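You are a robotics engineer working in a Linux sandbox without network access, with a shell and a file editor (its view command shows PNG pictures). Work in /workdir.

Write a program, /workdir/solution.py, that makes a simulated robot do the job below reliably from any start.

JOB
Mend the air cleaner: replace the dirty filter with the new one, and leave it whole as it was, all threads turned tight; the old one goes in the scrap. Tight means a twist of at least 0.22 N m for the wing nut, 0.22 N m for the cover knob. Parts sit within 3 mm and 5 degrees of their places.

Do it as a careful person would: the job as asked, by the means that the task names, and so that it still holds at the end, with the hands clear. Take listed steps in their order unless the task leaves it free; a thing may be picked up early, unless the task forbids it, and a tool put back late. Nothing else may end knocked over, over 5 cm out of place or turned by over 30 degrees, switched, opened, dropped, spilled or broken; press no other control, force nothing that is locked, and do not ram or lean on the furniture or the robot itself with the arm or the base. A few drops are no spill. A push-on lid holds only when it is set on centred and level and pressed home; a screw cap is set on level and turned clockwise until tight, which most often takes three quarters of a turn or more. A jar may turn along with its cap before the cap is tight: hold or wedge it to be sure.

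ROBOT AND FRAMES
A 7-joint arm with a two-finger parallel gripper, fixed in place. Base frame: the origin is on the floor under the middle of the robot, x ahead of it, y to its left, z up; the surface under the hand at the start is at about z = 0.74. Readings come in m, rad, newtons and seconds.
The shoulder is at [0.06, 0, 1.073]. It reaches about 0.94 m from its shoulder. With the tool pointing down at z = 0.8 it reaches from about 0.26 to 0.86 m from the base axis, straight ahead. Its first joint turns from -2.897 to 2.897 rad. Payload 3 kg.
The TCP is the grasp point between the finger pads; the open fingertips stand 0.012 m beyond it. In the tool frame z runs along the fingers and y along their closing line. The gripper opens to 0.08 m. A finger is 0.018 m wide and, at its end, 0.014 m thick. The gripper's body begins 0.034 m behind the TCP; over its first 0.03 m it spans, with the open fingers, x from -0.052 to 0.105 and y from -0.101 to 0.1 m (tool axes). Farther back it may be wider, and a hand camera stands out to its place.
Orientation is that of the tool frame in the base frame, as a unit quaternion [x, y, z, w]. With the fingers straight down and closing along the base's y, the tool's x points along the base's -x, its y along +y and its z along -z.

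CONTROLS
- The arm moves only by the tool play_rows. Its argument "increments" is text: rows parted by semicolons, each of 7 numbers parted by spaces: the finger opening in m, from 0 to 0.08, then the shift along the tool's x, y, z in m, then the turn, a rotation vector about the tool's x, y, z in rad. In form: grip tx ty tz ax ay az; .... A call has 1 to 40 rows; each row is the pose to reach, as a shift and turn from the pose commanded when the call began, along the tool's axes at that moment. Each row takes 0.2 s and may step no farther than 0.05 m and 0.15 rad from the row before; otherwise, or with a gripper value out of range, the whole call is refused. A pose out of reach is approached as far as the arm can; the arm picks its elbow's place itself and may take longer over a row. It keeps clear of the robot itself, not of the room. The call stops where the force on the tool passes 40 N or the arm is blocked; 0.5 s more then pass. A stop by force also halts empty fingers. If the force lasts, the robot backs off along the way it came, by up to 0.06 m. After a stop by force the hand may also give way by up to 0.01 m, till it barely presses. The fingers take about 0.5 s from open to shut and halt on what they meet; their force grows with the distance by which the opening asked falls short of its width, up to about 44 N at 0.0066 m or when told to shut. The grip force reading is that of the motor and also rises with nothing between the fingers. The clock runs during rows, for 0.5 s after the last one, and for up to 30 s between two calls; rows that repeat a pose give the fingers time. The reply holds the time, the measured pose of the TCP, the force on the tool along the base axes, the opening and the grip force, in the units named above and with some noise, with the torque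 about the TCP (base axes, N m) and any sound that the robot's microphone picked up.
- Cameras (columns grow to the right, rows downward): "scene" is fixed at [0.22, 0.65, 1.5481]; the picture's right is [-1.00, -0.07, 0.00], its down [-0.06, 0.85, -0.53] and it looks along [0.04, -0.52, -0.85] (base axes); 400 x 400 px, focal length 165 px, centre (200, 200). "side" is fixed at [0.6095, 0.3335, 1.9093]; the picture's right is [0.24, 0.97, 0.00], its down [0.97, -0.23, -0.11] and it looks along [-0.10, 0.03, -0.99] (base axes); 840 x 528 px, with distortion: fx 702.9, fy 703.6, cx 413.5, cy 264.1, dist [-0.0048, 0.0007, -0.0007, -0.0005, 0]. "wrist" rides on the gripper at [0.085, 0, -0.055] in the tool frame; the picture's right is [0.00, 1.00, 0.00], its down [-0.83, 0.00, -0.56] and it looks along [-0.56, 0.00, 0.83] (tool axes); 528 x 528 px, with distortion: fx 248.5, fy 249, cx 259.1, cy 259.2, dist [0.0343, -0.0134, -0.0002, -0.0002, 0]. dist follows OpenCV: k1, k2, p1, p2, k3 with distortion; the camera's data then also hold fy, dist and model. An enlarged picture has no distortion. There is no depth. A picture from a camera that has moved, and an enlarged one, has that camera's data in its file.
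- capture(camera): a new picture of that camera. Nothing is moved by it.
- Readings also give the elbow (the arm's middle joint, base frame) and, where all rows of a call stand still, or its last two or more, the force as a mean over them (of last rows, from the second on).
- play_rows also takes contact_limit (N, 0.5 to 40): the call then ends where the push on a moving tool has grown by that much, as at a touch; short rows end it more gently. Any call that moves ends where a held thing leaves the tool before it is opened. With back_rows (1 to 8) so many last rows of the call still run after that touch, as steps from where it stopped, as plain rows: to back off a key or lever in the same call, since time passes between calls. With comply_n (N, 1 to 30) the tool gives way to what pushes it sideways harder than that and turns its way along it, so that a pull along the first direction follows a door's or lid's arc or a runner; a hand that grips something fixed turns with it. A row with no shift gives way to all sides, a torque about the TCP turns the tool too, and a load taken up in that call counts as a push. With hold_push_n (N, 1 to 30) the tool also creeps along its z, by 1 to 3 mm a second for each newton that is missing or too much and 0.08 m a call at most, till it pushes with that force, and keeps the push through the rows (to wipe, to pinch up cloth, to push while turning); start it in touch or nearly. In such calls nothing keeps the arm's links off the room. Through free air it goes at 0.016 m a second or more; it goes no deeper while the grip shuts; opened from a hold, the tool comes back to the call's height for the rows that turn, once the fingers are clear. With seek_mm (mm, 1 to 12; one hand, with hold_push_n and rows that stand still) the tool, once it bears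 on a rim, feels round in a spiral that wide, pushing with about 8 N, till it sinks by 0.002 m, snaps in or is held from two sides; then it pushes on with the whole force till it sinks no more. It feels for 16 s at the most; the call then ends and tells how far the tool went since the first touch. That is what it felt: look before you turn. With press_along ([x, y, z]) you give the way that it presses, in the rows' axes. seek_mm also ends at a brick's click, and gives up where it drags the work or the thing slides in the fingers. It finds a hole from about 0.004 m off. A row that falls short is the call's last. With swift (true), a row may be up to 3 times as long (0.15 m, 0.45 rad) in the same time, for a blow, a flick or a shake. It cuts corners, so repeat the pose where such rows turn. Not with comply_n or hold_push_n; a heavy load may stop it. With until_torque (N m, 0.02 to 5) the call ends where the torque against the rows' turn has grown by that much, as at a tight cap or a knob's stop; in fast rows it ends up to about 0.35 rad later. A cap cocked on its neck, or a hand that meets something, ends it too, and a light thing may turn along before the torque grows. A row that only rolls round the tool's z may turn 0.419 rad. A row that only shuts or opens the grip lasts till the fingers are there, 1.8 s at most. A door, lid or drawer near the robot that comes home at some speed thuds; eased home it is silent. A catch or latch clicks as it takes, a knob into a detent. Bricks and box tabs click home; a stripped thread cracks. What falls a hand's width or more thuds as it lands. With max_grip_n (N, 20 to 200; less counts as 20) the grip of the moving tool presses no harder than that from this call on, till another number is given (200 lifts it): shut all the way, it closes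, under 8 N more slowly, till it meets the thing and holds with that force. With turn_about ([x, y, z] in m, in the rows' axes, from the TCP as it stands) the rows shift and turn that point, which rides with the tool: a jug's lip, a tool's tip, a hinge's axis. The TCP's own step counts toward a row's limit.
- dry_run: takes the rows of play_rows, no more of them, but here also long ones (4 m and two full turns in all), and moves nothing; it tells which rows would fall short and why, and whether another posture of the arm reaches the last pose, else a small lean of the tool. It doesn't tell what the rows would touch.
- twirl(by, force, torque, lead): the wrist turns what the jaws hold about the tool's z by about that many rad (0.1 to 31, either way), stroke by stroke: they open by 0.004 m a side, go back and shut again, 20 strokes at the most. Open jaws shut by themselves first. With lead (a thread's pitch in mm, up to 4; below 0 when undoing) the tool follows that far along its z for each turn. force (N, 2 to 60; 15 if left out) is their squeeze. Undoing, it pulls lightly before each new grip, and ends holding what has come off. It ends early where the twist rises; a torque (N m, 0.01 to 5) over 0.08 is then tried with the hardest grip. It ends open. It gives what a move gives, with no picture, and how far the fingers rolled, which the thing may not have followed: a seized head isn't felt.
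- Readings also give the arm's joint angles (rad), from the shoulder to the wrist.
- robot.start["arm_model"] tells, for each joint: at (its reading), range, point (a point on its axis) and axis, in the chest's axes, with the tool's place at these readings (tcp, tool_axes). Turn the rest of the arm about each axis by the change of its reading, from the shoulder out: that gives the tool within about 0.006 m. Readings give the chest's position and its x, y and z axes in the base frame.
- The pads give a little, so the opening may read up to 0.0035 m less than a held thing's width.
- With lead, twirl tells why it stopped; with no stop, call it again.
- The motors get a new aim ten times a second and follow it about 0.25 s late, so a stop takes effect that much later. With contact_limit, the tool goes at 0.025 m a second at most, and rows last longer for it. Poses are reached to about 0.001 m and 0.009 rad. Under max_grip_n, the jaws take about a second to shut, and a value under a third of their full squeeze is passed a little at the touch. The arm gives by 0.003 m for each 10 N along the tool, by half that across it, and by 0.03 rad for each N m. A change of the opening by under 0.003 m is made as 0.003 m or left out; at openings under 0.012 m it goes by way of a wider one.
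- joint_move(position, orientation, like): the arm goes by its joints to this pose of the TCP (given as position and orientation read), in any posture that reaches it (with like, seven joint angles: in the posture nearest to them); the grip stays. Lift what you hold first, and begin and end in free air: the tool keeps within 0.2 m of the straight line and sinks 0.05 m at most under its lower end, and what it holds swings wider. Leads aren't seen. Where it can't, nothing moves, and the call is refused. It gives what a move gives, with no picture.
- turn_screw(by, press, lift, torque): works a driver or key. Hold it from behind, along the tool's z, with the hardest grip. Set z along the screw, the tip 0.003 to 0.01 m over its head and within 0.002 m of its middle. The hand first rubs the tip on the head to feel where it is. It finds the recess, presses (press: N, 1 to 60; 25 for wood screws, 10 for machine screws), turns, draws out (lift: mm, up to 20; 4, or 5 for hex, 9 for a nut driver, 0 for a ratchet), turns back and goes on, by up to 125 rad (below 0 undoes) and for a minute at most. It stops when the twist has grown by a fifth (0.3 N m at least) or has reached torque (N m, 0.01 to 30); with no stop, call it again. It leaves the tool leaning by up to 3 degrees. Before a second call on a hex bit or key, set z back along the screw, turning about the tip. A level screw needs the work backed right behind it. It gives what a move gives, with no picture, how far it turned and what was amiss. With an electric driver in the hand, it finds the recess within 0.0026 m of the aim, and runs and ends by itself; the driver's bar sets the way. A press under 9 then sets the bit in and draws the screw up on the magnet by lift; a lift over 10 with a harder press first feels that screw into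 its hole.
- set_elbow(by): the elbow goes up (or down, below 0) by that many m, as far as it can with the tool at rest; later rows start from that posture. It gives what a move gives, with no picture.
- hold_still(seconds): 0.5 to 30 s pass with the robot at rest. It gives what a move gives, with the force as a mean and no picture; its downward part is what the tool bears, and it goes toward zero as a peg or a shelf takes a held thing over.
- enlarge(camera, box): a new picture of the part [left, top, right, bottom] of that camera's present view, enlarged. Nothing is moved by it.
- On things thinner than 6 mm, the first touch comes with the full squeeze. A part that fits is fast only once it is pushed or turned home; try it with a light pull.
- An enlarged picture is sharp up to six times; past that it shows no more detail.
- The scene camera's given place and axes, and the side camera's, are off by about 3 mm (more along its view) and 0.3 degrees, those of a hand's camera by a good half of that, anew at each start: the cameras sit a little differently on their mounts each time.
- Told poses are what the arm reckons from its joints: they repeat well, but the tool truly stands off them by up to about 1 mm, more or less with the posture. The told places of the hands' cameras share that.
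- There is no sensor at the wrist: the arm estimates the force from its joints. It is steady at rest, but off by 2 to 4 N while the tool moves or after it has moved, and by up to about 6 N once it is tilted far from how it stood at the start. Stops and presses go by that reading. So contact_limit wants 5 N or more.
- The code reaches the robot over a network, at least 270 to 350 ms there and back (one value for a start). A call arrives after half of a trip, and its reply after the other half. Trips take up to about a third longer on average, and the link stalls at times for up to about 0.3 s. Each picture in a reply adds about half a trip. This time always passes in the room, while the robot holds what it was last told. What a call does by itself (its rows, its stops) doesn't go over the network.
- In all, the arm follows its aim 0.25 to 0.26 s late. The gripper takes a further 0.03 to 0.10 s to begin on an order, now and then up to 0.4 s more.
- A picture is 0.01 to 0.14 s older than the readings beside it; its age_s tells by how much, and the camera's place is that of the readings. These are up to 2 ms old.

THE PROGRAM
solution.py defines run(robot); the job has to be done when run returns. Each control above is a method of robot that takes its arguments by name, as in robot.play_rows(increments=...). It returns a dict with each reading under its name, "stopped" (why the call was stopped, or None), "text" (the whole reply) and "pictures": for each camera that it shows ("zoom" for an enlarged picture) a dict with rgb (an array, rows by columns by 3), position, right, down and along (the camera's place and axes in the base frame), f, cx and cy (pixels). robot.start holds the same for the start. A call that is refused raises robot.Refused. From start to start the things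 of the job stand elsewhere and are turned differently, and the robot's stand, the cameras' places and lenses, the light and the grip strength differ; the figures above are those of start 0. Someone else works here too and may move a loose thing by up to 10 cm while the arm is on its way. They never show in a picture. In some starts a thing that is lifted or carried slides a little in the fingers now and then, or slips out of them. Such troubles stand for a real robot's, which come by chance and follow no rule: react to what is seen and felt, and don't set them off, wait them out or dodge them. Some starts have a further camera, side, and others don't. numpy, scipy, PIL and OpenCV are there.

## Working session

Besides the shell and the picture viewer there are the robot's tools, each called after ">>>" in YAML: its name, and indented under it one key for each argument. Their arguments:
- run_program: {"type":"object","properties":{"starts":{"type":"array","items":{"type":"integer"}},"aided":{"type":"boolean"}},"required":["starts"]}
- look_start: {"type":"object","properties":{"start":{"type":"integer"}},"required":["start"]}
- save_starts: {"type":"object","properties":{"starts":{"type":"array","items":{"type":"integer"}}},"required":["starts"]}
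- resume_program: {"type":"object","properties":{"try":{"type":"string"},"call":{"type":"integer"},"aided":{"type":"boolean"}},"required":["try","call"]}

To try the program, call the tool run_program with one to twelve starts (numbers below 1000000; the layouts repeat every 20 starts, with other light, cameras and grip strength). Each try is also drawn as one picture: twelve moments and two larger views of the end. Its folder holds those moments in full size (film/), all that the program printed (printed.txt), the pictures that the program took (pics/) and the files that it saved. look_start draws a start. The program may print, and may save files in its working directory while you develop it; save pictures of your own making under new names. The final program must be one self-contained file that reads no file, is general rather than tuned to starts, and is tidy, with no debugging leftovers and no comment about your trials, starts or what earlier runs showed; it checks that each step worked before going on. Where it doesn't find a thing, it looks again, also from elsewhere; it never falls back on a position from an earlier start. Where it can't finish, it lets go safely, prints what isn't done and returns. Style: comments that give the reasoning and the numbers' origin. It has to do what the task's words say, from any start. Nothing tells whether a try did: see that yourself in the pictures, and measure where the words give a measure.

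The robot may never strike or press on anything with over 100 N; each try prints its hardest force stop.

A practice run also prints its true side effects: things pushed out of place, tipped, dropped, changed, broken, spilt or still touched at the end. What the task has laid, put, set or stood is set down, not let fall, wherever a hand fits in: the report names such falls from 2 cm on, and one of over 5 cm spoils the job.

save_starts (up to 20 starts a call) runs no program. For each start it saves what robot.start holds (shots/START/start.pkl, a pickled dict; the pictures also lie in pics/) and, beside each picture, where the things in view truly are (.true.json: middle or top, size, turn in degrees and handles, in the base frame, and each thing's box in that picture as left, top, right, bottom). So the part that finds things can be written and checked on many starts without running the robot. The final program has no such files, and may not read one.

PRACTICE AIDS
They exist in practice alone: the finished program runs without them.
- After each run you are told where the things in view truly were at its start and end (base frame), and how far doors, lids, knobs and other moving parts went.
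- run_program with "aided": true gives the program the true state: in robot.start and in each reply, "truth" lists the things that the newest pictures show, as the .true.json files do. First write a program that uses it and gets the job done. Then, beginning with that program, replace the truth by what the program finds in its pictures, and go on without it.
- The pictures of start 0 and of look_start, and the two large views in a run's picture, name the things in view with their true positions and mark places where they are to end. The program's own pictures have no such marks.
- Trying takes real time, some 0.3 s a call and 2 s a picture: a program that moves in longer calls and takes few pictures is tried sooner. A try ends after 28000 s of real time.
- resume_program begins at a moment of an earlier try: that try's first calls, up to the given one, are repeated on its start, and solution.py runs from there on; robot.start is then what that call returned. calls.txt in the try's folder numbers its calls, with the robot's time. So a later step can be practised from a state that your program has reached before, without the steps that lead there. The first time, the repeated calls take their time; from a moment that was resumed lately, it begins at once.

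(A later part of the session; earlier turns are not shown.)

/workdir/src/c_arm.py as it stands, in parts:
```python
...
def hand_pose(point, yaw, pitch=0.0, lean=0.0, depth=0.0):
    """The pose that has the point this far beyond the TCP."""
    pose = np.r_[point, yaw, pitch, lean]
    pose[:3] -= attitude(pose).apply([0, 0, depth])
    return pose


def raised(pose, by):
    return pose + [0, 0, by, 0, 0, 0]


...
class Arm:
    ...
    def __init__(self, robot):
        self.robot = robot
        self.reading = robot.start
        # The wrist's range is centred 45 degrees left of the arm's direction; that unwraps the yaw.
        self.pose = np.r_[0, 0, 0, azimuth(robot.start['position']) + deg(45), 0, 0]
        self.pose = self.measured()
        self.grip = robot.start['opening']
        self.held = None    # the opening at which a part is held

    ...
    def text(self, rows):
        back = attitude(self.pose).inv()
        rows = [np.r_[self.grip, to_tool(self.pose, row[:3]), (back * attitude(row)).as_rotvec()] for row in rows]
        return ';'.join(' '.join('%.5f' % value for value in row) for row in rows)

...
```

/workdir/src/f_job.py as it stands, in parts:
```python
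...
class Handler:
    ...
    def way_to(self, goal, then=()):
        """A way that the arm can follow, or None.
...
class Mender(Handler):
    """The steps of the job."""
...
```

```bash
            return Place(to_tool(hand, found.foot), attitude(hand).inv() * found.turn, found.score)
        return None

    def identify(self, part, point):
        """The part's place if it is on the line of sight to the point, however it lies, else None.

        The likely ways are tried first: on either end on the bench, then toppled, then on top of something."""
        view = self.close_view(part, point, 0.02)
        pixel = view.project(point)[0]
        ends = [(0, tilt, spin) for tilt in (0, 180) for spin in part.spins]
        sides = [(way, tilt, spin) for way in range(0, 360, 15) for tilt in part.tilts for spin in part.rolls]
        best = Place(point, Rot.identity())
        for angles, heights in ((ends, [BENCH]), (sides, [BENCH]), (ends + sides, [0.78, 0.82])):
            places = [resting(part, np.r_[view.at_height(pixel, z + min(part.radius, part.height / 2))[:2], z], turn)
                      for turn in Rot.from_euler('ZYZ', deg(angles)) for z in heights] if angles else []
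            if places and best.score < SURE:
                spread = [0.01, 0.01, 0.002 if heights == [BENCH] else 0.015, 0.15, 0.15, 0.15]
                best = max(best, self.fit(view, part, places, spread, 0.02), key=lambda place: place.score)
        return best if best.score > SEEN else None

    def sightings(self, view, part):
        """Points of a whole picture where the part may lie on the bench, the likeliest first."""
        mask = view.odd()
        if part.colour:
            mask = np.maximum(view.coloured(part.colour), 0.4 * mask)
        radius = part.radius * (0.7 if part is NUT else 1)  # the nut fills little of its circle
        return [point for _, point in patches(view, mask, BENCH + part.height / 2, radius, 20)]

    def calibrate(self, sights):
        """Finds the camera's mounting error from pictures of the seated knob. Returns the knob's foot.

        sights are the camera's axes, its place, and the knob's foot as seen from there. The error turns with the
        hand and the knob does not, which tells them apart. The mounting is off by about 2 mm and 3 mrad, the
        arm by 0.7 mm; a fit is good to 0.2 mm across the view and 0.5 mm along it."""
        rows = [np.c_[np.zeros((6, 3)), np.diag([1 / 0.002] * 3 + [1 / 0.003] * 3)], np.eye(9)[2:3] / 0.0007]
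        values = [np.zeros(6), [KNOB.seat / 0.0007]]
        for axes, eye, foot in sights:
            weight = 1 / np.array([0.0002, 0.0002, 0.0005])
            rows.append(weight[:, None] * np.c_[axes, -np.eye(3), -np.cross(np.eye(3), axes @ (foot - eye)).T])
            values.append(weight * (axes @ foot))
        solution = np.linalg.lstsq(np.vstack(rows), np.concatenate(values), rcond=None)[0]
        self.error = self.error + solution[3:]
        return solution[:3]

E
cat > src/f_job.py <<'E'

# ---------------------------------------------------------------------------------------------
# The job

HOVER = 0.045           # from this high over a grip the camera sees the whole part between the fingers
UPRIGHT = deg(15)       # a part that stands straighter than this has not toppled
PITCHES = deg(np.arange(-25, 56, 5))    # beyond these the camera or the gripper's body meets the bench
# Where the hand looks over the bench from: ahead and left of the stud, and its yaw (degrees).
LOOKOUTS = (-0.23, 0, 0), (-0.18, -0.18, 0), (-0.18, 0.18, 0), (0, 0, 150), (-0.08, 0, 0), (-0.1, -0.1, 90), (-0.1, 0.1, -80)


class Handler:
    """Knows where things are, and takes, carries and sets down the parts."""

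    def __init__(self, robot):
        self.robot = robot
        self.arm = Arm(robot)
        self.eyes = Eyes(robot, self.arm)
        self.stud = None        # a point of the stud's axis
        self.heading = 0.0      # from the stud to the engine
        self.at = {}            # the places of the parts that are not in the hand
        self.part = None        # the part that was gripped last
        self.carried = None     # and its place in the tool frame
        self.shunned = []       # spots where something was in the way of setting down

    # What is where

    def point(self, ahead, left, z):
        return Rot.from_euler('z', self.heading).apply([ahead, left, 0]) + self.on_stud(z)

    def on_stud(self, z):
        return np.r_[self.stud[:2], z]

    def is_on_stud(self, part):
        place = self.at.get(part)
        return place is not None and apart(place.middle(part), self.stud) < 0.006 and place.tilt < UPRIGHT

    def blocks(self, but=None):
        blocks = [Block(self.stud, 0.791, 0.047),                                   # the cleaner's dish
                  Block(self.stud, STUD_TOP, 0.004),
                  Block(self.point(SHROUD_AHEAD, 0, 0), 0.885, 0.10),               # the shroud
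                  Block(self.point(SHROUD_AHEAD, 0, 0), ENGINE_TOP, 0.06),          # the starter on it
                  Block(self.point(0.155, -0.03, 0), 0.80, 0, (0.10, 0.11), self.heading),   # base and intake pipe
                  Block(self.point(0.175, -0.12, 0), 0.87, 0, (0.06, 0.06), self.heading),   # cylinder head
                  Block(self.point(0.30, 0.36, 0), 1.0, 0, (0.19, 0.25), self.heading)]      # the standing leaflet
        for part, place in self.at.items():
            points = place.points(part)
            top = points[:, 2].max()
            if part is TRAY:
                walls = [((x, 0, 0), (0, 0.075)) for x in (-0.058, 0.058)] + [((0, y, 0), (0.06, 0)) for y in (-0.073, 0.073)]
                blocks += [Block(place.foot + place.turn.apply(middle), top, 0.003, half, place.yaw) for middle, half in walls]
            elif part is not but:
                middle = place.middle(part)
                blocks.append(Block(middle, top, np.hypot(*(points - middle)[:, :2].T).max()))
        return blocks

    def locate(self, view, part):
        """Looks for a part where it was, on the stud, and wherever the whole picture shows something like it."""
        others = {other: place for other, place in self.at.items() if other not in (part, TRAY)}
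        guesses = [self.at[part]] if part in self.at else []
        if part is self.part and not any(self.is_on_stud(other) and other.seat == part.seat != COVER.seat for other in others):
            guesses.append(Place(self.on_stud(part.seat + part.thread), Rot.identity()))
        for guess in guesses:
            place = self.eyes.look(part, guess)
            if place and place.score > SURE:
                return place
        points = [point for point in self.eyes.sightings(view, part) if self.could_hold(point) and
                  all(apart(point, place.middle(other)) > 0.7 * other.radius for other, place in others.items())]
        best = None
        for point in points[:4]:
            place = self.eyes.identify(part, point)
            if place and place.score > SURE:
                return place
            if place and (best is None or place.score > best.score):
                best = place
        return best

    def could_hold(self, point):
        """Is the point over the bench, before the leaflet with its pictures of the parts?"""
        ahead, left, _ = Rot.from_euler('z', -self.heading).apply(point - self.stud)
        return -0.36 < ahead < (0.1 if left > 0.1 else 0.3) and np.hypot(*point[:2]) < 0.95

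    def find(self, wanted):
        """Looks over the bench, from one place after another till the wanted part is found.

        Things may have been moved meanwhile, so the first look also checks the other loose parts."""
        for number, (ahead, left, yaw) in enumerate(LOOKOUTS):
            pose = hand_pose(self.point(ahead, left, 1.02), self.heading + deg(yaw))
            if self.way_to(pose) is None:
                continue
            self.travel(pose, OPEN)
            view = self.eyes.view()
            for part in list(self.at) if number == 0 else []:
                if part not in (wanted, TRAY) and not self.is_on_stud(part) and not any(
                        apart(point, self.at[part].middle(part)) < 0.025 for point in self.eyes.sightings(view, part)[:2]):
                    self.at[part] = self.locate(view, part) or self.at[part]
            place = self.locate(view, wanted)
            if place:
                self.at[wanted] = place
                return
        self.at.pop(wanted, None)
        raise GiveUp('the %s is nowhere to be seen' % wanted.name)

    # Ways

    def load(self):
        """Points all through the held part, in the tool frame."""
        if not self.arm.held:
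            return np.zeros((0, 3))
        points = np.vstack([self.part.points[::5] * [share, share, 1] for share in (1, 0.5, 0)])
        return self.carried.turn.apply(points) + self.carried.foot

    def way_to(self, goal, then=()):
        """A way that the arm can follow, or None.

        The empty hand passes over everything. A part is carried slowly and no higher than need
        be, so that it comes to no harm if it slips. If the arm is too short for turning while
        the hand is tipped, the hand is levelled for the turn."""
        start, level = self.arm.pose, [1, 1, 1, 1, 0, 0]
        step, floor = (0.015, BENCH + 0.015) if self.arm.held else (0.04, ENGINE_TOP + 0.01)
        body = np.vstack([hand_points(self.arm.held or OPEN), self.load()])
        blocks = self.blocks() if self.stud is not None else [Block(start[:3], floor)]
        for corners in ([goal], [start * level, goal * level, goal]):
            way = np.array([start] + split(start, corners, step))
            for pose in way:
                pose[2] += rise_needed(to_base(pose, body), blocks, floor)
            count = np.arange(len(way))
            way[:, 2] = (way[:, 2] - step * np.abs(count[:, None] - count)).max(1)   # ramps up to each rise
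            # The arm cuts corners, so it rests where the way straight up ends and the way down begins.
            way = split(start, [way[0], way[0], *way, way[-1], goal], 1.25 * step)
            if self.arm.can_follow(way + list(then)):
                return way
        return None

    def travel(self, goal, opening=None):
        way = self.way_to(goal)
        if way is None:
            raise Trouble('it is out of reach')
        if opening is not None and self.arm.pose[2] < ENGINE_TOP:
            # The fingers may still be round a part: they keep their opening till they are up.
            self.arm.go(*way, step=0.05)
            self.arm.move(grip=opening)
        else:
            self.arm.go(*way, grip=opening, step=0.05)

    def choose(self, options, opening, but=None, floor=BENCH):
        """The best of the (cost, pose) options: clear of things, within the wrist's range, and in reach."""
        points, blocks = hand_points(opening), self.blocks(but)
        ranked = []
        for cost, pose in options:
            # The last joint allows -119 to 209 degrees; near 180 a tipped hand is in a singular posture.
            if deg(-100) <= pose[3] - azimuth(pose) <= deg(150 if abs(pose[4]) > 0.15 else 185):
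                hand = to_base(pose, points)
                if hand[:, 2].min() > floor + 0.001:
                    room = clearance(hand, blocks)
                    ranked.append((cost + 1000 * max(0, 0.005 - room) + 20 * max(0, 0.03 - room), pose))
        refused = []
        for _, pose in sorted(ranked, key=lambda option: option[0]):
            if all(np.abs(pose - other)[3:].max() > deg(20) for other in refused):
                if self.way_to(raised(pose, HOVER), then=[pose]) is not None:
                    return pose
                refused.append(pose)
        raise Trouble('no pose of the hand reaches it')

    # Taking

    def work_yaw(self, part):
        """The hand's yaw at the stud. A tipped hand leans away from the engine, 30 degrees off the singular posture."""
        return self.heading + deg(150 if part.pitch else 0)

    def grip_pose(self, part, place, yaw, pitch):
        return hand_pose(place.foot + place.axis * part.hold, yaw, pitch, depth=part.depth)

    def plan_grip(self, part):
        place = self.at[part]
        if place.tilt > UPRIGHT:
            raise GiveUp('toppled')
        yaws = place.yaw + np.pi * np.arange(-2, 3) if part is NUT else self.heading + deg(np.arange(-120, 200, 15))
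        if self.is_on_stud(part) and part is not NUT:
            yaws = [self.work_yaw(part)]
        options = [(3 * (pitch != part.pitch) + abs(pitch - part.pitch) + 0.1 * abs(yaw - self.work_yaw(part)),
                    self.grip_pose(part, place, yaw, pitch)) for yaw in yaws for pitch in deg([0, 20, 35, -20])]
        return self.choose(options, part.gape, but=part)

    def hover(self, part, pose):
        """Goes over the pose and takes a close look at the part."""
        self.travel(raised(pose, HOVER), part.gape)
        place = self.eyes.look(part, self.at[part])
        if place is None:
            raise Trouble('it is not where it was')
        self.at[part] = place
        return place

    def close_in(self, pose):
        self.arm.go(raised(pose, HOVER - 0.01))
        if not self.arm.lower(pose):
            raise Trouble('something is in the way of the fingers')

    def take_hold(self, part):
        """Notes that the part is in the hand, and how."""
        place, hand = self.at.pop(part), self.arm.measured()
        self.part, self.carried = part, Place(to_tool(hand, place.foot), attitude(hand).inv() * place.turn)
        self.check_hold()

    def check_hold(self):
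        seen = self.eyes.look_in_hand(self.part, self.carried)
        self.carried = seen or self.carried
        return seen is not None

    def pick(self, part):
        pose = self.plan_grip(part)
        place = self.hover(part, pose)
        yaw = pose[3] + (wrap(place.yaw - pose[3], np.pi) if part is NUT else 0)
        if abs(yaw - pose[3]) > deg(15):
            raise Trouble('it has been turned')
        self.close_in(self.grip_pose(part, place, yaw, pose[4]))
        if not self.arm.shut_on(part.width):
            raise Trouble('the fingers did not get it')
        self.take_hold(part)

    def upright_pitch(self):
        """The pitch of the hand at which the held part is upright."""
        axis = self.carried.axis
        return np.arctan2(axis[0], -axis[2])

    def is_held_straight(self):
        """A screw is turned about the hand's axis; for other parts the hand can make up for a small swing."""
        slack = deg(2.5 if self.part.thread else 6)
        return abs(self.upright_pitch() - self.part.pitch) < slack and abs(self.carried.axis[1]) < deg(4)

    def fetch(self, part):
        """Picks a part up, setting it down and taking it anew till it is held straight."""
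        for _ in range(6):
            self.pick(part)
            if self.is_held_straight():
                return
            self.park()
        raise Trouble('it cannot be taken straight')

    # Setting down

    def holding_pose(self, foot, yaw, pitch=None):
        """The pose that has the held part's foot at this point, with the part upright unless a pitch is given."""
        if pitch is None:
            pitch = self.upright_pitch()
            if abs(pitch - self.part.pitch) < deg(1.5):     # no more than the pictures' error
                pitch = self.part.pitch
        pose = np.r_[0, 0, 0, yaw, pitch, 0]
        pose[:3] = foot - attitude(pose).apply(self.carried.foot)
        return pose

    def resting_pose(self, spot, yaw, pitch):
        """The pose that has the held part's lowest point on the surface, and its middle over the spot."""
        turn = attitude([0, 0, 0, yaw, pitch, 0]) * self.carried.turn
        return self.holding_pose(resting(self.part, spot, turn).foot, yaw, pitch)

    def set_down(self, spot):
        """Stands the held part on the spot, as nearly upright as the hand can hold it there."""
        arm, part = self.arm, self.part
        upright = self.upright_pitch()
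        pitches = [*PITCHES, np.clip(upright, PITCHES[0], PITCHES[-1])]
        options = [(10 * abs(wrap(pitch - upright)) + 0.1 * abs(yaw - arm.pose[3]), self.resting_pose(spot, yaw, pitch))
                   for yaw in arm.pose[3] + deg(np.arange(-270, 271, 15)) for pitch in pitches
                   if abs(wrap(pitch - upright)) < max(deg(25), abs(wrap(pitches[-1] - upright)) + deg(15))]
        pose = self.choose(options, part.gape, floor=spot[2])
        self.travel(raised(pose, 0.02))
        self.check_hold()
        pose = self.resting_pose(spot, pose[3], pose[4])
        if not arm.lower(pose, beyond=0.012, slack=0.006):
            self.shunned.append(spot)
            raise Trouble('something is in the way of setting it down')
        self.let_go()

    def let_go(self):
        """Opens the fingers, rises and checks how the part was left."""
        part, hand = self.part, self.arm.measured()
        place = Place(to_base(hand, self.carried.foot), attitude(hand) * self.carried.turn)
        self.at[part] = place
        self.arm.release(part.gape)
        self.arm.go(raised(self.arm.pose, HOVER))
        seen = self.eyes.look(part, place)
        if seen and seen.score > SURE:
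            self.at[part] = seen
        else:
            self.find(part)

    def park(self):
        """Sets the held part on the bench: near the stud, but with room for the hand, and well in reach."""
        blocks = self.blocks() + [Block(spot, 1.0) for spot in self.shunned]

        def cost(spot):
            reach = np.hypot(*spot[:2])
            lacking = max(0, 0.13 - clearance(spot[None], blocks)) + max(0, 0.42 - reach) + max(0, reach - 0.72)
            return apart(spot, self.stud) + 8 * lacking
        self.set_down(min((self.point(ahead, left, BENCH) for ahead in np.arange(-0.23, -0.02, 0.02)
                           for left in np.arange(-0.34, 0.35, 0.02)), key=cost))


class Mender(Handler):
    """The steps of the job."""

    def __init__(self, robot):
        super().__init__(robot)
        self.screwed = {KNOB, NUT}      # the parts whose threads are engaged
        self.filter_line = None         # the stud as the tipped hand finds it
        self.wings = 0.0                # the yaw of the nut's wings, in degrees from the heading

    # Finding the cleaner

    def find_cleaner(self):
        """The cleaner is the yellow knob next to the red engine. The pictures at hand are tried first, then the
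        hand looks round."""
        home = self.arm.pose
        views = [View(picture) for picture in self.robot.start['pictures'].values()]
        for swing in deg([0, 35, -35, 70, -70, 105, -105]):
            if swing:
                self.stud = None
                pose = np.r_[Rot.from_euler('z', swing).apply(home[:3]), azimuth(home) + swing, 0, 0]
                if self.way_to(pose) is None:
                    continue
                self.travel(pose)
                views = [self.eyes.view()]
            guesses = [(contrast, point, *shroud_bearing(view, point)) for view in views
                       for contrast, point in patches(view, view.coloured(KNOB.colour), 0.87, KNOB.radius)]
            # A whole knob has a contrast of over 0.3, and the shroud's near edge covers over 0.002 m2.
            guesses = [guess for guess in guesses if guess[0] > 0.18 and guess[3] > 0.001]
            for _, self.stud, self.heading, _ in sorted(guesses, key=lambda guess: -guess[0])[:3]:
                self.heading = azimuth(self.stud) + wrap(self.heading - azimuth(self.stud))
                if self.confirm_cleaner():
                    return
        raise GiveUp('the air cleaner is nowhere to be seen')

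    def confirm_cleaner(self):
        """Looks from the first lookout. That depends on the heading, which shows best from there: so twice."""
        for _ in range(2):
            pose = hand_pose(self.point(LOOKOUTS[0][0], 0, 1.02), self.heading)
            if self.way_to(pose) is None:
                return False
            self.travel(pose, OPEN)
            knob = self.eyes.look(KNOB, Place(self.on_stud(KNOB.seat), Rot.identity()), reach=0.025)
            if knob is None or abs(knob.foot[2] - KNOB.seat) > 0.01:
                return False
            self.stud = knob.foot
            self.heading += wrap(shroud_bearing(self.eyes.view(), self.stud)[0] - self.heading)
        self.at = {part: Place(self.on_stud(part.seat), Rot.identity()) for part in (OLD, NUT, COVER, KNOB)}
        self.at[TRAY] = Place(self.point(0, TRAY_LEFT, BENCH), Rot.from_euler('z', self.heading))
        return True

    def measure_stud(self):
        """The stud is needed to half a millimetre, so the camera is calibrated on the knob from four sides."""
        sights = []
        for turn, height in ((170, 0.045), (170, 0.015), (90, 0.08), (0, 0.015), (0, 0.045), (-80, 0.045)):
            pose = self.knob_pose(height, turn)
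            if sights:
                self.arm.go(pose)
            else:
                self.travel(pose, OPEN)
            view = self.eyes.close_view(KNOB, self.at[KNOB].middle(KNOB), 0.008)
            place = self.eyes.fit(view, KNOB, standing(KNOB, self.on_stud(KNOB.seat)), [0.01] * 3 + [0.005, 0.005, 0.1], 0.012)
            if place.score > SEEN:
                sights.append((view.axes, view.eye, place.foot))
        if len(sights) < 4:
            raise Trouble('it cannot be seen well enough')
        self.stud = self.eyes.calibrate(sights)
        for part in (OLD, NUT, COVER, KNOB):
            self.at[part].foot = self.on_stud(part.seat)

    # Threads

    def is_fast(self):
        """A light pull tells whether the thread holds the gripped part."""
        start = self.arm.pose
        fast = self.arm.feel(raised(start, 0.005))
        if fast:
            self.arm.move(start)
        return fast

    def is_tight(self, nudge, opening, least):
        """Nudges the screw on till the twist is over the least twice running.

        The arm's reading of the twist has an offset that stays while it turns one way; it shows with the jaws open."""
        arm = self.arm
        grip = arm.grip
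        arm.move(grip=opening)
        offset = arm.reading['ft_torque'][2]
        arm.move(grip=grip)
        twists = [0.0]
        for _ in range(8):
            nudge()
            twists.append(arm.reading['ft_torque'][2] - offset)
            if min(twists[-2:]) > least:
                return True
        return False

    def rise_of(self, part):
        return np.clip(self.at[part].foot[2] - part.seat, 0, part.thread)

    def come_free(self, part, yaw):
        """Notes that the gripped screw has come off its thread."""
        self.screwed.remove(part)
        foot = self.arm.measured()[:3] - UP * part.hold
        self.at[part] = Place(foot, Rot.from_euler('z', yaw))
        self.take_hold(part)

    # The knob (1 mm a turn) is gripped and turned. The wrist swings from -80 to 160 degrees.

    def knob_pose(self, rise, turn):
        return hand_pose(self.on_stud(KNOB.seat + KNOB.hold + rise), azimuth(self.stud) + deg(turn))

    def reach_knob(self, turn):
        self.hover(KNOB, self.knob_pose(0, turn))
        rise = self.rise_of(KNOB)
        self.close_in(self.knob_pose(rise, turn))
        return rise

    def unscrew_knob(self):
        arm = self.arm
        rise = self.reach_knob(-80)
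        for _ in range(20):     # twice what the thread needs
            if not arm.shut_on(KNOB.width):
                raise Trouble('the fingers did not get it')
            self.part = KNOB
            arm.roll(deg(240), 0.0)
            if not self.is_fast():
                return self.come_free(KNOB, 0.0)
            arm.held = None
            arm.roll(self.knob_pose(0, -80)[3] - arm.pose[3], 0.046)
            rise = min(rise + 0.001 * 240 / 360, KNOB.thread)
            arm.go(self.knob_pose(rise, -80))
        raise Trouble('it does not come off')

    def tighten_knob(self):
        """The pads slip on the knob at 0.45 N m or more, so it cannot be overdone; 0.35 leaves a margin both ways."""
        arm = self.arm
        rise = self.reach_knob(160)
        for _ in range(18):
            rise -= 0.001 * 200 / 360
            arm.go(self.knob_pose(max(rise, 0), 160))
            stopped = arm.roll(deg(-200), 0.0, until_torque=0.5, max_grip_n=200)
            if (stopped or rise < -0.0015) and self.is_tight(lambda: arm.roll(deg(-7), 0.0), 0.046, 0.35):
                return
            arm.roll(self.knob_pose(0, 160)[3] - arm.pose[3], 0.046)
        raise Trouble('it does not get tight')

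    # The nut (1.25 mm a turn) would snap out of a grip on its wing tips. It is pushed round
    # instead, with the fingers 0.028 m apart: then they bear on the wings' sides, and the wings
    # lead the hand by 41 degrees. The hand leans away from the shroud as it turns.

    def nut_pose(self, rise, turn):
        lean = deg(8) * np.clip(1.41 * np.sin(deg(turn)), -1, 1)
        return hand_pose(self.on_stud(NUT.seat + 0.014 + rise), self.heading + deg(turn), lean=lean, depth=0.006)

    def nut_turn(self):
        return np.degrees(self.arm.pose[3] - self.heading)

    def nut_swing(self, rise, turn, **options):
        now = self.nut_turn()
        turns = np.linspace(now, turn, 2 + int(abs(turn - now) / (16 if options.get('swift') else 8)))
        return self.arm.move(self.arm.pose, *[self.nut_pose(rise, angle) for angle in turns[1:]], **options)

    def nut_stroke(self, rise, way, **options):
        """Swings back with open fingers, closes in 21 degrees behind the wings and pushes them about half a turn."""
        end = 150 if way > 0 else -50
        start = self.wings - way * 62
        start += 180 * np.round((end - way * 180 - start) / 180 + way * 0.35)
        if self.nut_swing(rise, start, grip=NUT.gape, swift=True):
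            raise Trouble('the hand is blocked')
        stopped = self.nut_swing(rise, end, grip=0.028, **options)
        self.note_wings(way, start + way * 62)
        return stopped

    def note_wings(self, way, before):
        self.wings = before + way * max(0, way * (self.nut_turn() - before) + 41)

    def reach_nut(self):
        place = self.hover(NUT, self.nut_pose(0.005, 0))
        self.wings = np.degrees(place.yaw - self.heading)
        rise = self.rise_of(NUT)
        self.close_in(self.nut_pose(rise, 0))
        return rise

    def unscrew_nut(self):
        arm = self.arm
        rise = self.reach_nut()
        for _ in range(24):     # twice what the thread needs
            rise += 0.00125 / 2
            height = min(rise, NUT.thread)
            if self.nut_stroke(height, 1):
                raise Trouble('it is stuck')
            if rise > NUT.thread + 0.0007:
                self.nut_swing(height, wrap(self.wings, 180), grip=NUT.gape)
                yaw = arm.pose[3]
                arm.go(hand_pose(self.on_stud(NUT.seat + NUT.hold + height), yaw))
                self.part = NUT
                if arm.shut_on(NUT.width, 25) and not self.is_fast():
                    return self.come_free(NUT, yaw)
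                arm.release(NUT.gape)
        raise Trouble('it does not come off')

    def tighten_nut(self):
        """The twist grows by 0.02 N m a degree once the nut is down; twice the twist asked for leaves a margin."""
        rise = self.reach_nut()
        for _ in range(20):
            rise = max(rise - 0.00125 / 2, 0)
            if self.nut_stroke(rise, -1, until_torque=0.5):
                before = self.nut_turn() - 41 + wrap(self.wings - self.nut_turn() + 41, 180)
                if self.is_tight(lambda: self.nut_swing(rise, self.nut_turn() - 7), NUT.gape, 0.45):
                    return
                self.note_wings(-1, before)
        raise Trouble('it does not get tight')

    # Putting on

    def thread_on(self, yaw):
        """Lowers the held part over the stud, down to its seat or to the start of its thread."""
        arm, part = self.arm, self.part
        line = self.filter_line if part.pitch else self.stud[:2]
        over, home = np.r_[line, STUD_TOP + 0.008], np.r_[line, part.seat + part.thread]
        self.travel(self.holding_pose(over, yaw))
        if not self.check_hold() or not self.is_held_straight():
            raise Trouble('it has shifted in the fingers')
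        arm.go(self.holding_pose(over - 0.004 * UP, yaw))
        goal = self.holding_pose(home, yaw)
        for _ in range(3):
            arm.feel(raised(goal, -0.004))
            if arm.pose[2] < goal[2] + 0.002:
                return
            # It bears on the stud's tip or a shoulder: feel round for the hole.
            arm.move(arm.pose, arm.pose, arm.pose, hold_push_n=8, seek_mm=4,
                     press_along=[float(value) for value in attitude(arm.pose).inv().apply(-UP)])
            arm.pose = arm.measured()
            goal[:2] = arm.pose[:2]
        raise Trouble('it does not go down the stud')

    def start_thread(self, swing):
        """Turns the held screw about its own axis till a pull shows that the thread has caught."""
        arm = self.arm
        for _ in range(3):
            arm.move(raised(arm.pose, -0.001))
            foot, pitch = to_base(arm.pose, self.carried.foot), arm.pose[4]
            poses = [self.holding_pose(foot, arm.pose[3] - turn, pitch) for turn in np.linspace(0, swing, 1 + int(swing / 0.13))]
            arm.move(*poses)
            if self.is_fast():
                self.screwed.add(self.part)
                return
            arm.move(*poses[::-1])
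        raise Trouble('its thread does not catch')

    # The steps

    def is_scrapped(self):
        tray, place = self.at[TRAY], self.at[OLD]
        inside = tray.turn.inv().apply(place.middle(OLD) - tray.foot)
        return np.all(np.abs(inside[:2]) < (0.04, 0.055)) and place.points(OLD)[:, 2].min() < TRAY_FLOOR + 0.008

    def is_aside(self, part):
        place = self.at[part]
        return apart(place.foot, self.stud) > 0.07 and place.points(part)[:, 2].min() < TRAY_FLOOR + 0.008

    def take_off(self, part):
        """Takes a part off the cleaner, and sets it on the bench or, if it is the dirty filter, in the tray."""
        if self.is_scrapped() if part is OLD else self.is_aside(part):
            return
        if part in self.screwed:
            self.unscrew_knob() if part is KNOB else self.unscrew_nut()
        else:
            seated = self.is_on_stud(part)
            self.pick(part)
            if part is OLD and seated and self.filter_line is None:
                # The arm's errors differ with its posture, so the new filter goes where the old one was held.
                self.filter_line = to_base(self.arm.measured(), self.carried.foot)[:2]
        if part is OLD:
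            self.set_down(np.r_[self.at[TRAY].foot[:2], TRAY_FLOOR])
        else:
            self.park()
        if not (self.is_scrapped() if part is OLD else self.is_aside(part)):
            raise Trouble('it did not stay where it was set')

    def is_seated(self, part):
        place = self.at[part]
        return apart(place.foot, self.stud) < 0.003 and abs(place.foot[2] - part.seat) < 0.0025 and place.tilt < deg(4)

    def put_on(self, part):
        """Puts a part on the cleaner, and turns it tight if it has a thread."""
        if not self.is_on_stud(part):
            self.find(part)
        if part not in self.screwed and (part.thread or not self.is_seated(part)):
            self.fetch(part)
            yaw, swing = {KNOB: (azimuth(self.stud) + deg(160), deg(240)), NUT: (self.heading + deg(45), deg(80))}.get(
                part, (self.work_yaw(part), 0))
            self.thread_on(yaw)
            if part.thread:
                self.start_thread(swing)
            self.let_go()
        if part in self.screwed:
            self.tighten_knob() if part is KNOB else self.tighten_nut()
            self.arm.release(part.gape)
            self.arm.go(raised(self.arm.pose, HOVER))
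            self.at[part] = self.eyes.look(part, Place(self.on_stud(part.seat), Rot.identity())) or self.at[part]
            if not self.is_seated(part):
                self.take_off(part)
        if not self.is_seated(part):
            raise Trouble('it does not sit on its seat')

    def recover(self, part):
        """After a trouble: frees the hand, and finds the part again."""
        if self.arm.held and self.part not in self.screwed:
            self.park()
        else:
            self.arm.release(part.gape)
            self.find(part)

    def persist(self, step, part):
        for attempt in range(8):
            try:
                if attempt:
                    self.recover(part)
                return step(part)
            except Trouble as trouble:
                print('%s: %s' % (part.name, trouble))
        raise GiveUp('the %s gave trouble again and again' % part.name)

    def mend(self):
        self.find_cleaner()
        self.find(NEW)
        self.persist(lambda part: self.measure_stud(), KNOB)
        for part in (KNOB, COVER, NUT, OLD):
            self.persist(self.take_off, part)
        for part in (NEW, NUT, COVER, KNOB):
            self.persist(self.put_on, part)
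        self.find(OLD)


def run(robot):
    try:
        Mender(robot).mend()
        print('The air cleaner is mended.')
    except (GiveUp, Trouble) as reason:
        print('Not done:', reason)
E
python3 - <<'E'
s=open('/workdir/src/b_parts.py').read()
s=s.replace("""    seat: float = 0.0 ""","""    tilts: tuple = ()       # the tilts (degrees) at which it may lie when toppled
    rolls: tuple = (0,)     # and its turns about its axis then
    seat: float = 0.0 """)
s=s.replace("range(0, 60, 15),\n","range(0, 60, 15), (65, 90), (0, 30),\n")
s=s.replace("(0, 0.27)), (1, 1, 0),\n","(0, 0.27)), (1, 1, 0), (0,), (90, 120),\n")
s=s.replace("range(0, 180, 6),\n           seat","range(0, 180, 6), (90, 115), (-18, 0, 18),\n           seat")
s=s.replace("FILTER = dict(seat","FILTER = dict(tilts=(90,), seat")
open('/workdir/src/b_parts.py','w').write(s)
E
cat > src/z_dbg.py <<'E'

import pickle, os
np.set_printoptions(suppress=True, linewidth=200)
_N = [0]; _LAST = {}
def _wrap(cls, name, after=None, before=None):
    f = getattr(cls, name)
    def g(self, *a, **k):
        if before: before(self, *a, **k)
        r = f(self, *a, **k)
        if after: after(self, r, *a, **k)
        return r
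    setattr(cls, name, g)
_play = Arm.play
def _p(self, inc, goal, **opt):
    try: return _play(self, inc, goal, **opt)
    finally:
        o = self.reading; opt.pop('press_along', None)
        print('  %7.1f' % o['time_s'], np.round(goal[:3], 4), np.round(np.degrees(goal[3:]), 1), opt or '', '->', o['position'], 'F', o['force'], 'Tz', o['ft_torque'][2], 'g', o['opening'], o['grip_force'], (o['stopped'] or '')[:110], o.get('sound', '') or '')
        if 'seek_mm' in opt: print('SEEK', o['text'].replace('\n', ' | ')[-260:])
Arm.play = _p
def _v(self, view, point=None, size=None):
    o = self.arm.reading; _N[0] += 1
    _LAST.update(n=_N[0], d=dict(tag='x', pic=o['pictures']['wrist' if point is None else 'zoom'], truth=o.get('truth'), hand=self.arm.measured(), opening=o['opening'], error=self.error))
    if point is None: pickle.dump(_LAST['d'], open('d%03d_wide.pkl' % _N[0], 'wb'))
_wrap(Eyes, 'view', _v)
def _f(self, place, view, part, places, spread, reach):
    d = _LAST['d']; d.update(part=part.name, foot=place.foot, quat=place.turn.as_quat(), score=place.score)
    pickle.dump(d, open('d%03d_%s.pkl' % (_LAST['n'], part.name.replace(' ', '-')), 'wb'))
    t = [t for t in d['truth'] or [] if t['name'] == part.name.replace('new ', '')]
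    err = ''
    if t and 'foot_top_z' in t[0]:
        t = t[0]; m = place.middle(part)
        err = 'ERR %s truetilt %s yaw %.0f' % (np.round((m - np.r_[t['centre'][:2], np.mean(t['foot_top_z'])]) * 1000, 1), t.get('tilt'), np.degrees(wrap(place.yaw - deg(t['yaw'] + 90), np.pi)) if part in (NUT, TRAY) else 0)
    print('FIT', _LAST['n'], part.name, len(places), 'score %.2f' % place.score, np.round(place.foot, 4), 'tilt %.1f' % np.degrees(place.tilt), err)
_wrap(Eyes, 'fit', _f)
_wrap(Eyes, 'calibrate', lambda s, r, *a: print('CAL', np.round(r, 4), np.round(s.error * 1000, 1)))
_wrap(Eyes, 'look_in_hand', lambda s, r, *a: r and print('INHAND', np.round(r.foot * 1000, 1), np.round(np.degrees([np.arctan2(r.axis[0], -r.axis[2]), r.axis[1]]), 1)))
_wrap(Arm, 'can_follow', lambda s, r, way: r or print('NOREACH', np.round(way[-1][:3], 3), np.round(np.degrees(way[-1][3:]))))
_wrap(Handler, 'choose', lambda s, r, o, opening, but=None, floor=0: print('CHOSE', np.round(r[:3], 3), np.round(np.degrees(r[3:] - [s.heading, 0, 0])), 'room %.3f' % clearance(to_base(r, hand_points(opening)), s.blocks(but))))
_wrap(Mender, 'confirm_cleaner', lambda s, r: print('CLEANER', r, np.round(s.stud, 4), 'heading %.1f' % np.degrees(s.heading)))
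for _n in ('take_off', 'put_on', 'find', 'recover'):
    _wrap(Mender, _n, before=lambda s, part, _n=_n: print('STEP', _n, part.name, s.arm.reading['time_s']))
_it = Mender.is_tight
def _t(self, nudge, opening, least):
    L = []
    def n():
        if not L: L.append(self.arm.reading['ft_torque'][2])
        nudge(); L.append(self.arm.reading['ft_torque'][2])
    r = _it(self, n, opening, least); print('TWIST', r, L); return r
Mender.is_tight = _t
E
cat > mk.sh <<'E'
cd /workdir; cat src/[a-f]_*.py > final.py; cat final.py src/z_dbg.py "$@" > solution.py; python3 -m py_compile solution.py && wc -l final.py
E
cat > t_tray.py <<'E'

def _tv(self, *a):
    if self.part is OLD:
        self.eyes.view()
_wrap(Handler, 'check_hold', before=_tv)
def _tz(self, r, part):
    if part is NEW: self.eyes.look(TRAY, self.at[TRAY], 0.02)
_wrap(Mender, 'find', _tz)
E
sh mk.sh t_tray.py; python3 -m pyflakes final.py 2>&1 | head
```

```text
1310 final.py
python3.13: No module named pyflakes
```

>>> run_program:
  starts: [22,23]
  aided: true

```text
start 22: the program ran to its end; ended at 7 s after 18 calls; force stops 0; side effects: none; picture: runs/023_start22/film.png
truly, at the start (base frame, m): filter middle [0.583, 0.254, 0.756], turned -9.0 degrees; filter cover middle [0.575, 0.1, 0.817], turned -90.0 degrees; cover knob middle [0.575, 0.1, 0.862], turned -90.0 degrees; scrap top [0.575, -0.125, 0.744], turned -90.0 degrees; scrap tray middle [0.575, -0.125, 0.755], turned -90.0 degrees
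truly, at the end (base frame, m): filter middle [0.583, 0.254, 0.756], turned -9.0 degrees; filter cover middle [0.575, 0.1, 0.817], turned -90.0 degrees; cover knob middle [0.575, 0.1, 0.862], turned -90.0 degrees; scrap top [0.575, -0.125, 0.744], turned -90.0 degrees; scrap tray middle [0.575, -0.125, 0.755], turned -90.0 degrees
NOREACH [0.346 0.112 1.02 ] [-3.  0.  0.]
NOREACH [0.346 0.112 1.02 ] [-3.  0.  0.]
CLEANER False [0.576 0.1   0.87 ] heading -2.9
NOREACH [0.343 0.099 1.02 ] [1. 0. 0.]
NOREACH [0.343 0.099 1.02 ] [1. 0. 0.]
CLEANER False [0.573 0.103 0.87 ] heading 0.9
NOREACH [0.356 0.063 1.02 ] [10.  0.  0.]
NOREACH [0.356 0.063 1.02 ] [10.  0.  0.]
CLEANER False [0.582 0.103 0.87 ] heading 10.1
NOREACH [0.285 0.283 1.104] [45.  0.  0.]
NOREACH [0.285 0.283 1.104] [45.  0.  0.]
NOREACH [ 0.363 -0.171  1.104] [-25.   0.   0.]
NOREACH [ 0.363 -0.171  1.104] [-25.   0.   0.]
NOREACH [0.071 0.395 1.104] [80.  0.  0.]
NOREACH [0.071 0.395 1.104] [80.  0.  0.]
NOREACH [ 0.2   -0.349  1.104] [-60.   0.   0.]
NOREACH [ 0.2   -0.349  1.104] [-60.   0.   0.]
NOREACH [-0.168  0.365  1.104] [115.   0.   0.]
NOREACH [-0.168  0.365  1.104] [115.   0.   0.]
NOREACH [-0.036 -0.4    1.104] [-95.   0.   0.]
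NOREACH [-0.036 -0.4    1.104] [-95.   0.   0.]
Not done: the air cleaner is nowhere to be seen

start 23: the program ran to its end; ended at 6 s after 18 calls; force stops 0; side effects: none; picture: runs/023_start23/film.png
truly, at the start (base frame, m): filter middle [0.121, 0.639, 0.756], turned 172.0 degrees; filter cover middle [0.371, 0.583, 0.817], turned -45.0 degrees; cover knob middle [0.371, 0.583, 0.862], turned -45.0 degrees; scrap top [0.53, 0.424, 0.744], turned -45.0 degrees
truly, at the end (base frame, m): filter middle [0.121, 0.639, 0.756], turned 172.0 degrees; filter cover middle [0.371, 0.583, 0.817], turned -45.0 degrees; cover knob middle [0.371, 0.583, 0.862], turned -45.0 degrees; scrap top [0.53, 0.424, 0.744], turned -45.0 degrees
NOREACH [0.218 0.409 1.02 ] [48.  0.  0.]
NOREACH [0.218 0.409 1.02 ] [48.  0.  0.]
CLEANER False [0.372 0.58  0.87 ] heading 48.1
NOREACH [0.241 0.387 1.02 ] [57.  0.  0.]
NOREACH [0.241 0.387 1.02 ] [57.  0.  0.]
CLEANER False [0.366 0.58  0.87 ] heading 57.2
NOREACH [0.227 0.404 1.02 ] [51.  0.  0.]
NOREACH [0.227 0.404 1.02 ] [51.  0.  0.]
CLEANER False [0.372 0.583 0.87 ] heading 51.0
NOREACH [-0.122  0.45   1.105] [105.   0.   0.]
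NOREACH [-0.122  0.45   1.105] [105.   0.   0.]
NOREACH [0.381 0.269 1.105] [35.  0.  0.]
NOREACH [0.381 0.269 1.105] [35.  0.  0.]
NOREACH [-0.358  0.298  1.105] [140.   0.   0.]
NOREACH [-0.358  0.298  1.105] [140.   0.   0.]
NOREACH [0.466 0.002 1.105] [0. 0. 0.]
NOREACH [0.466 0.002 1.105] [0. 0. 0.]
NOREACH [-0.464  0.039  1.105] [175.   0.   0.]
NOREACH [-0.464  0.039  1.105] [175.   0.   0.]
NOREACH [ 0.383 -0.266  1.105] [-35.   0.   0.]
NOREACH [ 0.383 -0.266  1.105] [-35.   0.   0.]
Not done: the air cleaner is nowhere to be seen
```

```bash
cd /workdir && head -c 1500 runs/023_start22/calls.txt; grep -h "^dry" runs/021_start2/printed.txt | head -3; wc -l src/*
```

```text
dry [0.405 0.16  0.761] [0. 0. 0.] every row is in reach
dry [0.425 0.32  0.799] [ 0. -0.  0.] every row is in reach
dry [0.425 0.02  0.757] [ 0. -0.  0.] every row is in reach
   50 src/a_head.py
  119 src/b_parts.py
  187 src/c_arm.py
  209 src/d_view.py
  106 src/e_eyes.py
  639 src/f_job.py
   50 src/z_dbg.py
 1360 totalhead: cannot open 'runs/023_start22/calls.txt' for reading: No such file or directory
```

```bash
cd /workdir && ls runs/023_start22/; cat > t_x.py <<'E'

def run(robot):
    m = Mender(robot); a = m.arm
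    for rows in ([raised(a.pose, -.02)], [a.pose, raised(a.pose, -.02)], [a.pose, a.pose, raised(a.pose, -.02), raised(a.pose, -.02)]):
        try: print(a.text(rows), robot.dry_run(increments=a.text(rows))['text'])
        except robot.Refused as e: print('REF', e)
    f = robot.dry_run
    def d(**k):
        print(k)
        try: r = f(**k); print(r['text']); return r
        except robot.Refused as e: print('REF', e); raise
    robot.dry_run = d
    m.way_to(hand_pose([.346, .112, 1.02], 0))
E
sh mk.sh t_x.py
```

```text
film
film.png
pics
printed.txt
solution.py
1310 final.py
```

>>> run_program:
  starts: [22]
  aided: true

```text
start 22: the program ran to its end; ended at 2 s after 5 calls; force stops 0; side effects: none; picture: runs/024_start22/film.png
truly, at the start (base frame, m): filter middle [0.583, 0.254, 0.756], turned -9.0 degrees; filter cover middle [0.575, 0.1, 0.817], turned -90.0 degrees; cover knob middle [0.575, 0.1, 0.862], turned -90.0 degrees; scrap top [0.575, -0.125, 0.744], turned -90.0 degrees; scrap tray middle [0.575, -0.125, 0.755], turned -90.0 degrees
truly, at the end (base frame, m): filter middle [0.583, 0.254, 0.756], turned -9.0 degrees; filter cover middle [0.575, 0.1, 0.817], turned -90.0 degrees; cover knob middle [0.575, 0.1, 0.862], turned -90.0 degrees; scrap top [0.575, -0.125, 0.744], turned -90.0 degrees; scrap tray middle [0.575, -0.125, 0.755], turned -90.0 degrees
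REF 0.0801 is not a number from 0 to 0.08
REF 0.0801 is not a number from 0 to 0.08
REF 0.0801 is not a number from 0 to 0.08
{'increments': '0.08010 0.00000 0.00000 0.00000 0.00000 0.00000 0.00000;0.08010 0.00000 0.00000 0.00000 0.00000 0.00000 0.00000;0.08010 0.00000 0.00000 0.00000 0.00000 0.00000 0.00000;0.08010 0.01660 0.01457 0.02810 0.00000 0.00000 -0.00000;0.08010 0.03320 0.02913 0.05620 0.00000 0.00000 -0.00000;0.08010 0.04980 0.04370 0.08430 0.00000 0.00000 -0.00000;0.08010 0.04980 0.04370 0.08430 0.00000 0.00000 -0.00000;0.08010 0.04980 0.04370 0.08430 0.00000 0.00000 -0.00000'}
REF 0.0801 is not a number from 0 to 0.08
NOREACH [0.346 0.112 1.02 ] [0. 0. 0.]
{'increments': '0.08010 0.00000 0.00000 0.00000 0.00000 0.00000 0.00000;0.08010 0.00000 0.00000 0.00000 0.00000 0.00000 0.00000;0.08010 0.00000 0.00000 0.00000 0.00000 0.00000 0.00000;0.08010 0.00000 0.00000 0.00000 0.00000 0.00000 0.00000;0.08010 0.01660 0.01457 0.02810 0.00000 0.00000 -0.00000;0.08010 0.03320 0.02913 0.05620 0.00000 0.00000 -0.00000;0.08010 0.04980 0.04370 0.08430 0.00000 0.00000 -0.00000;0.08010 0.04980 0.04370 0.08430 0.00000 0.00000 -0.00000;0.08010 0.04980 0.04370 0.08430 0.00000 0.00000 -0.00000;0.08010 0.04980 0.04370 0.08430 0.00000 0.00000 -0.00000'}
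REF 0.0801 is not a number from 0 to 0.08
NOREACH [0.346 0.112 1.02 ] [0. 0. 0.]
```

```bash
cd /workdir && sed -i "s/self.grip = robot.start\['opening'\]/self.grip = OPEN/" src/c_arm.py && sh mk.sh t_tray.py
```

```text
1310 final.py
```

>>> run_program:
  starts: [22,34]
  aided: true

```text
start 22: the program crashed; ended at 5 s after 4 calls; force stops 0; side effects: none; picture: runs/025_start22/film.png
truly, at the start (base frame, m): filter middle [0.583, 0.254, 0.756], turned -9.0 degrees; filter cover middle [0.575, 0.1, 0.817], turned -90.0 degrees; cover knob middle [0.575, 0.1, 0.862], turned -90.0 degrees; scrap top [0.575, -0.125, 0.744], turned -90.0 degrees; scrap tray middle [0.575, -0.125, 0.755], turned -90.0 degrees
truly, at the end (base frame, m): filter middle [0.583, 0.254, 0.756], turned -9.0 degrees; filter cover middle [0.575, 0.1, 0.817], turned -90.0 degrees; cover knob middle [0.575, 0.1, 0.862], turned -90.0 degrees; scrap top [0.575, -0.125, 0.744], turned -90.0 degrees; scrap tray middle [0.575, -0.125, 0.755], turned -90.0 degrees
      4.2 [0.3463 0.1117 1.02  ] [-2.9  0.   0. ]  -> [0.3465, 0.1119, 1.0202] F [0.8, -2.4, -0.3] Tz -0.07 g 0.0801 0.1  
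Traceback (most recent call last):
  File "solution.py", line 1307, in run
    Mender(robot).mend()
    ~~~~~~~~~~~~~~~~~~^^
  File "solution.py", line 1295, in mend
    self.find_cleaner()
    ~~~~~~~~~~~~~~~~~^^
  File "solution.py", line 1000, in find_cleaner
    if self.confirm_cleaner():
       ~~~~~~~~~~~~~~~~~~~~^^
  File "solution.py", line 1319, in g
    r = f(self, *a, **k)
  File "solution.py", line 1011, in confirm_cleaner
    knob = self.eyes.look(KNOB, Place(self.on_stud(KNOB.seat), Rot.identity()), reach=0.025)
  File "solution.py", line 612, in look
    view = self.close_view(part, place.middle(part), reach)
  File "solution.py", line 599, in close_view
    return self.view(point, 1.3 * part.radius + 0.01 + reach)
           ~~~~~~~~~^^^^^^^^^^^^^^^^^^^^^^^^^^^^^^^^^^^^^^^^^
  File "solution.py", line 1319, in g
    r = f(self, *a, **k)
  File "solution.py", line 595, in view
    view.hide(to_base(self.arm.measured(), finger(side, reply['opening'])))
                      ~~~~~~~~~~~~~~~~~^^
  File "solution.py", line 243, in measured
    yaw, pitch, lean = (Rot.from_quat(self.reading['orientation']) * FINGERS_DOWN.inv()).as_euler('ZYX')
                                      ~~~~~~~~~~~~^^^^^^^^^^^^^^^
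KeyError: 'orientation'

start 34: the program crashed; ended at 6 s after 4 calls; force stops 0; side effects: none; picture: runs/025_start34/film.png
truly, at the start (base frame, m): filter middle [0.511, 0.512, 0.756], turned -42.0 degrees; filter cover middle [0.477, 0.619, 0.817], turned -45.0 degrees; cover knob middle [0.477, 0.619, 0.862], turned -45.0 degrees; scrap top [0.636, 0.46, 0.744], turned -45.0 degrees
truly, at the end (base frame, m): filter middle [0.511, 0.512, 0.756], turned -42.0 degrees; filter cover middle [0.477, 0.619, 0.817], turned -45.0 degrees; cover knob middle [0.477, 0.619, 0.862], turned -45.0 degrees; scrap top [0.636, 0.46, 0.744], turned -45.0 degrees; scrap tray middle [0.636, 0.46, 0.755], turned -45.0 degrees
      5.5 [0.3133 0.4515 1.02  ] [44.6  0.   0. ]  -> [0.3133, 0.4513, 1.0198] F [-1.2, 1.3, -0.6] Tz 0.14 g 0.08 0.1  
Traceback (most recent call last):
  File "solution.py", line 1307, in run
    Mender(robot).mend()
    ~~~~~~~~~~~~~~~~~~^^
  File "solution.py", line 1295, in mend
    self.find_cleaner()
    ~~~~~~~~~~~~~~~~~^^
  File "solution.py", line 1000, in find_cleaner
    if self.confirm_cleaner():
       ~~~~~~~~~~~~~~~~~~~~^^
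  File "solution.py", line 1319, in g
    r = f(self, *a, **k)
  File "solution.py", line 1011, in confirm_cleaner
    knob = self.eyes.look(KNOB, Place(self.on_stud(KNOB.seat), Rot.identity()), reach=0.025)
  File "solution.py", line 612, in look
    view = self.close_view(part, place.middle(part), reach)
  File "solution.py", line 599, in close_view
    return self.view(point, 1.3 * part.radius + 0.01 + reach)
           ~~~~~~~~~^^^^^^^^^^^^^^^^^^^^^^^^^^^^^^^^^^^^^^^^^
  File "solution.py", line 1319, in g
    r = f(self, *a, **k)
  File "solution.py", line 595, in view
    view.hide(to_base(self.arm.measured(), finger(side, reply['opening'])))
                      ~~~~~~~~~~~~~~~~~^^
  File "solution.py", line 243, in measured
    yaw, pitch, lean = (Rot.from_quat(self.reading['orientation']) * FINGERS_DOWN.inv()).as_euler('ZYX')
                                      ~~~~~~~~~~~~^^^^^^^^^^^^^^^
KeyError: 'orientation'
```

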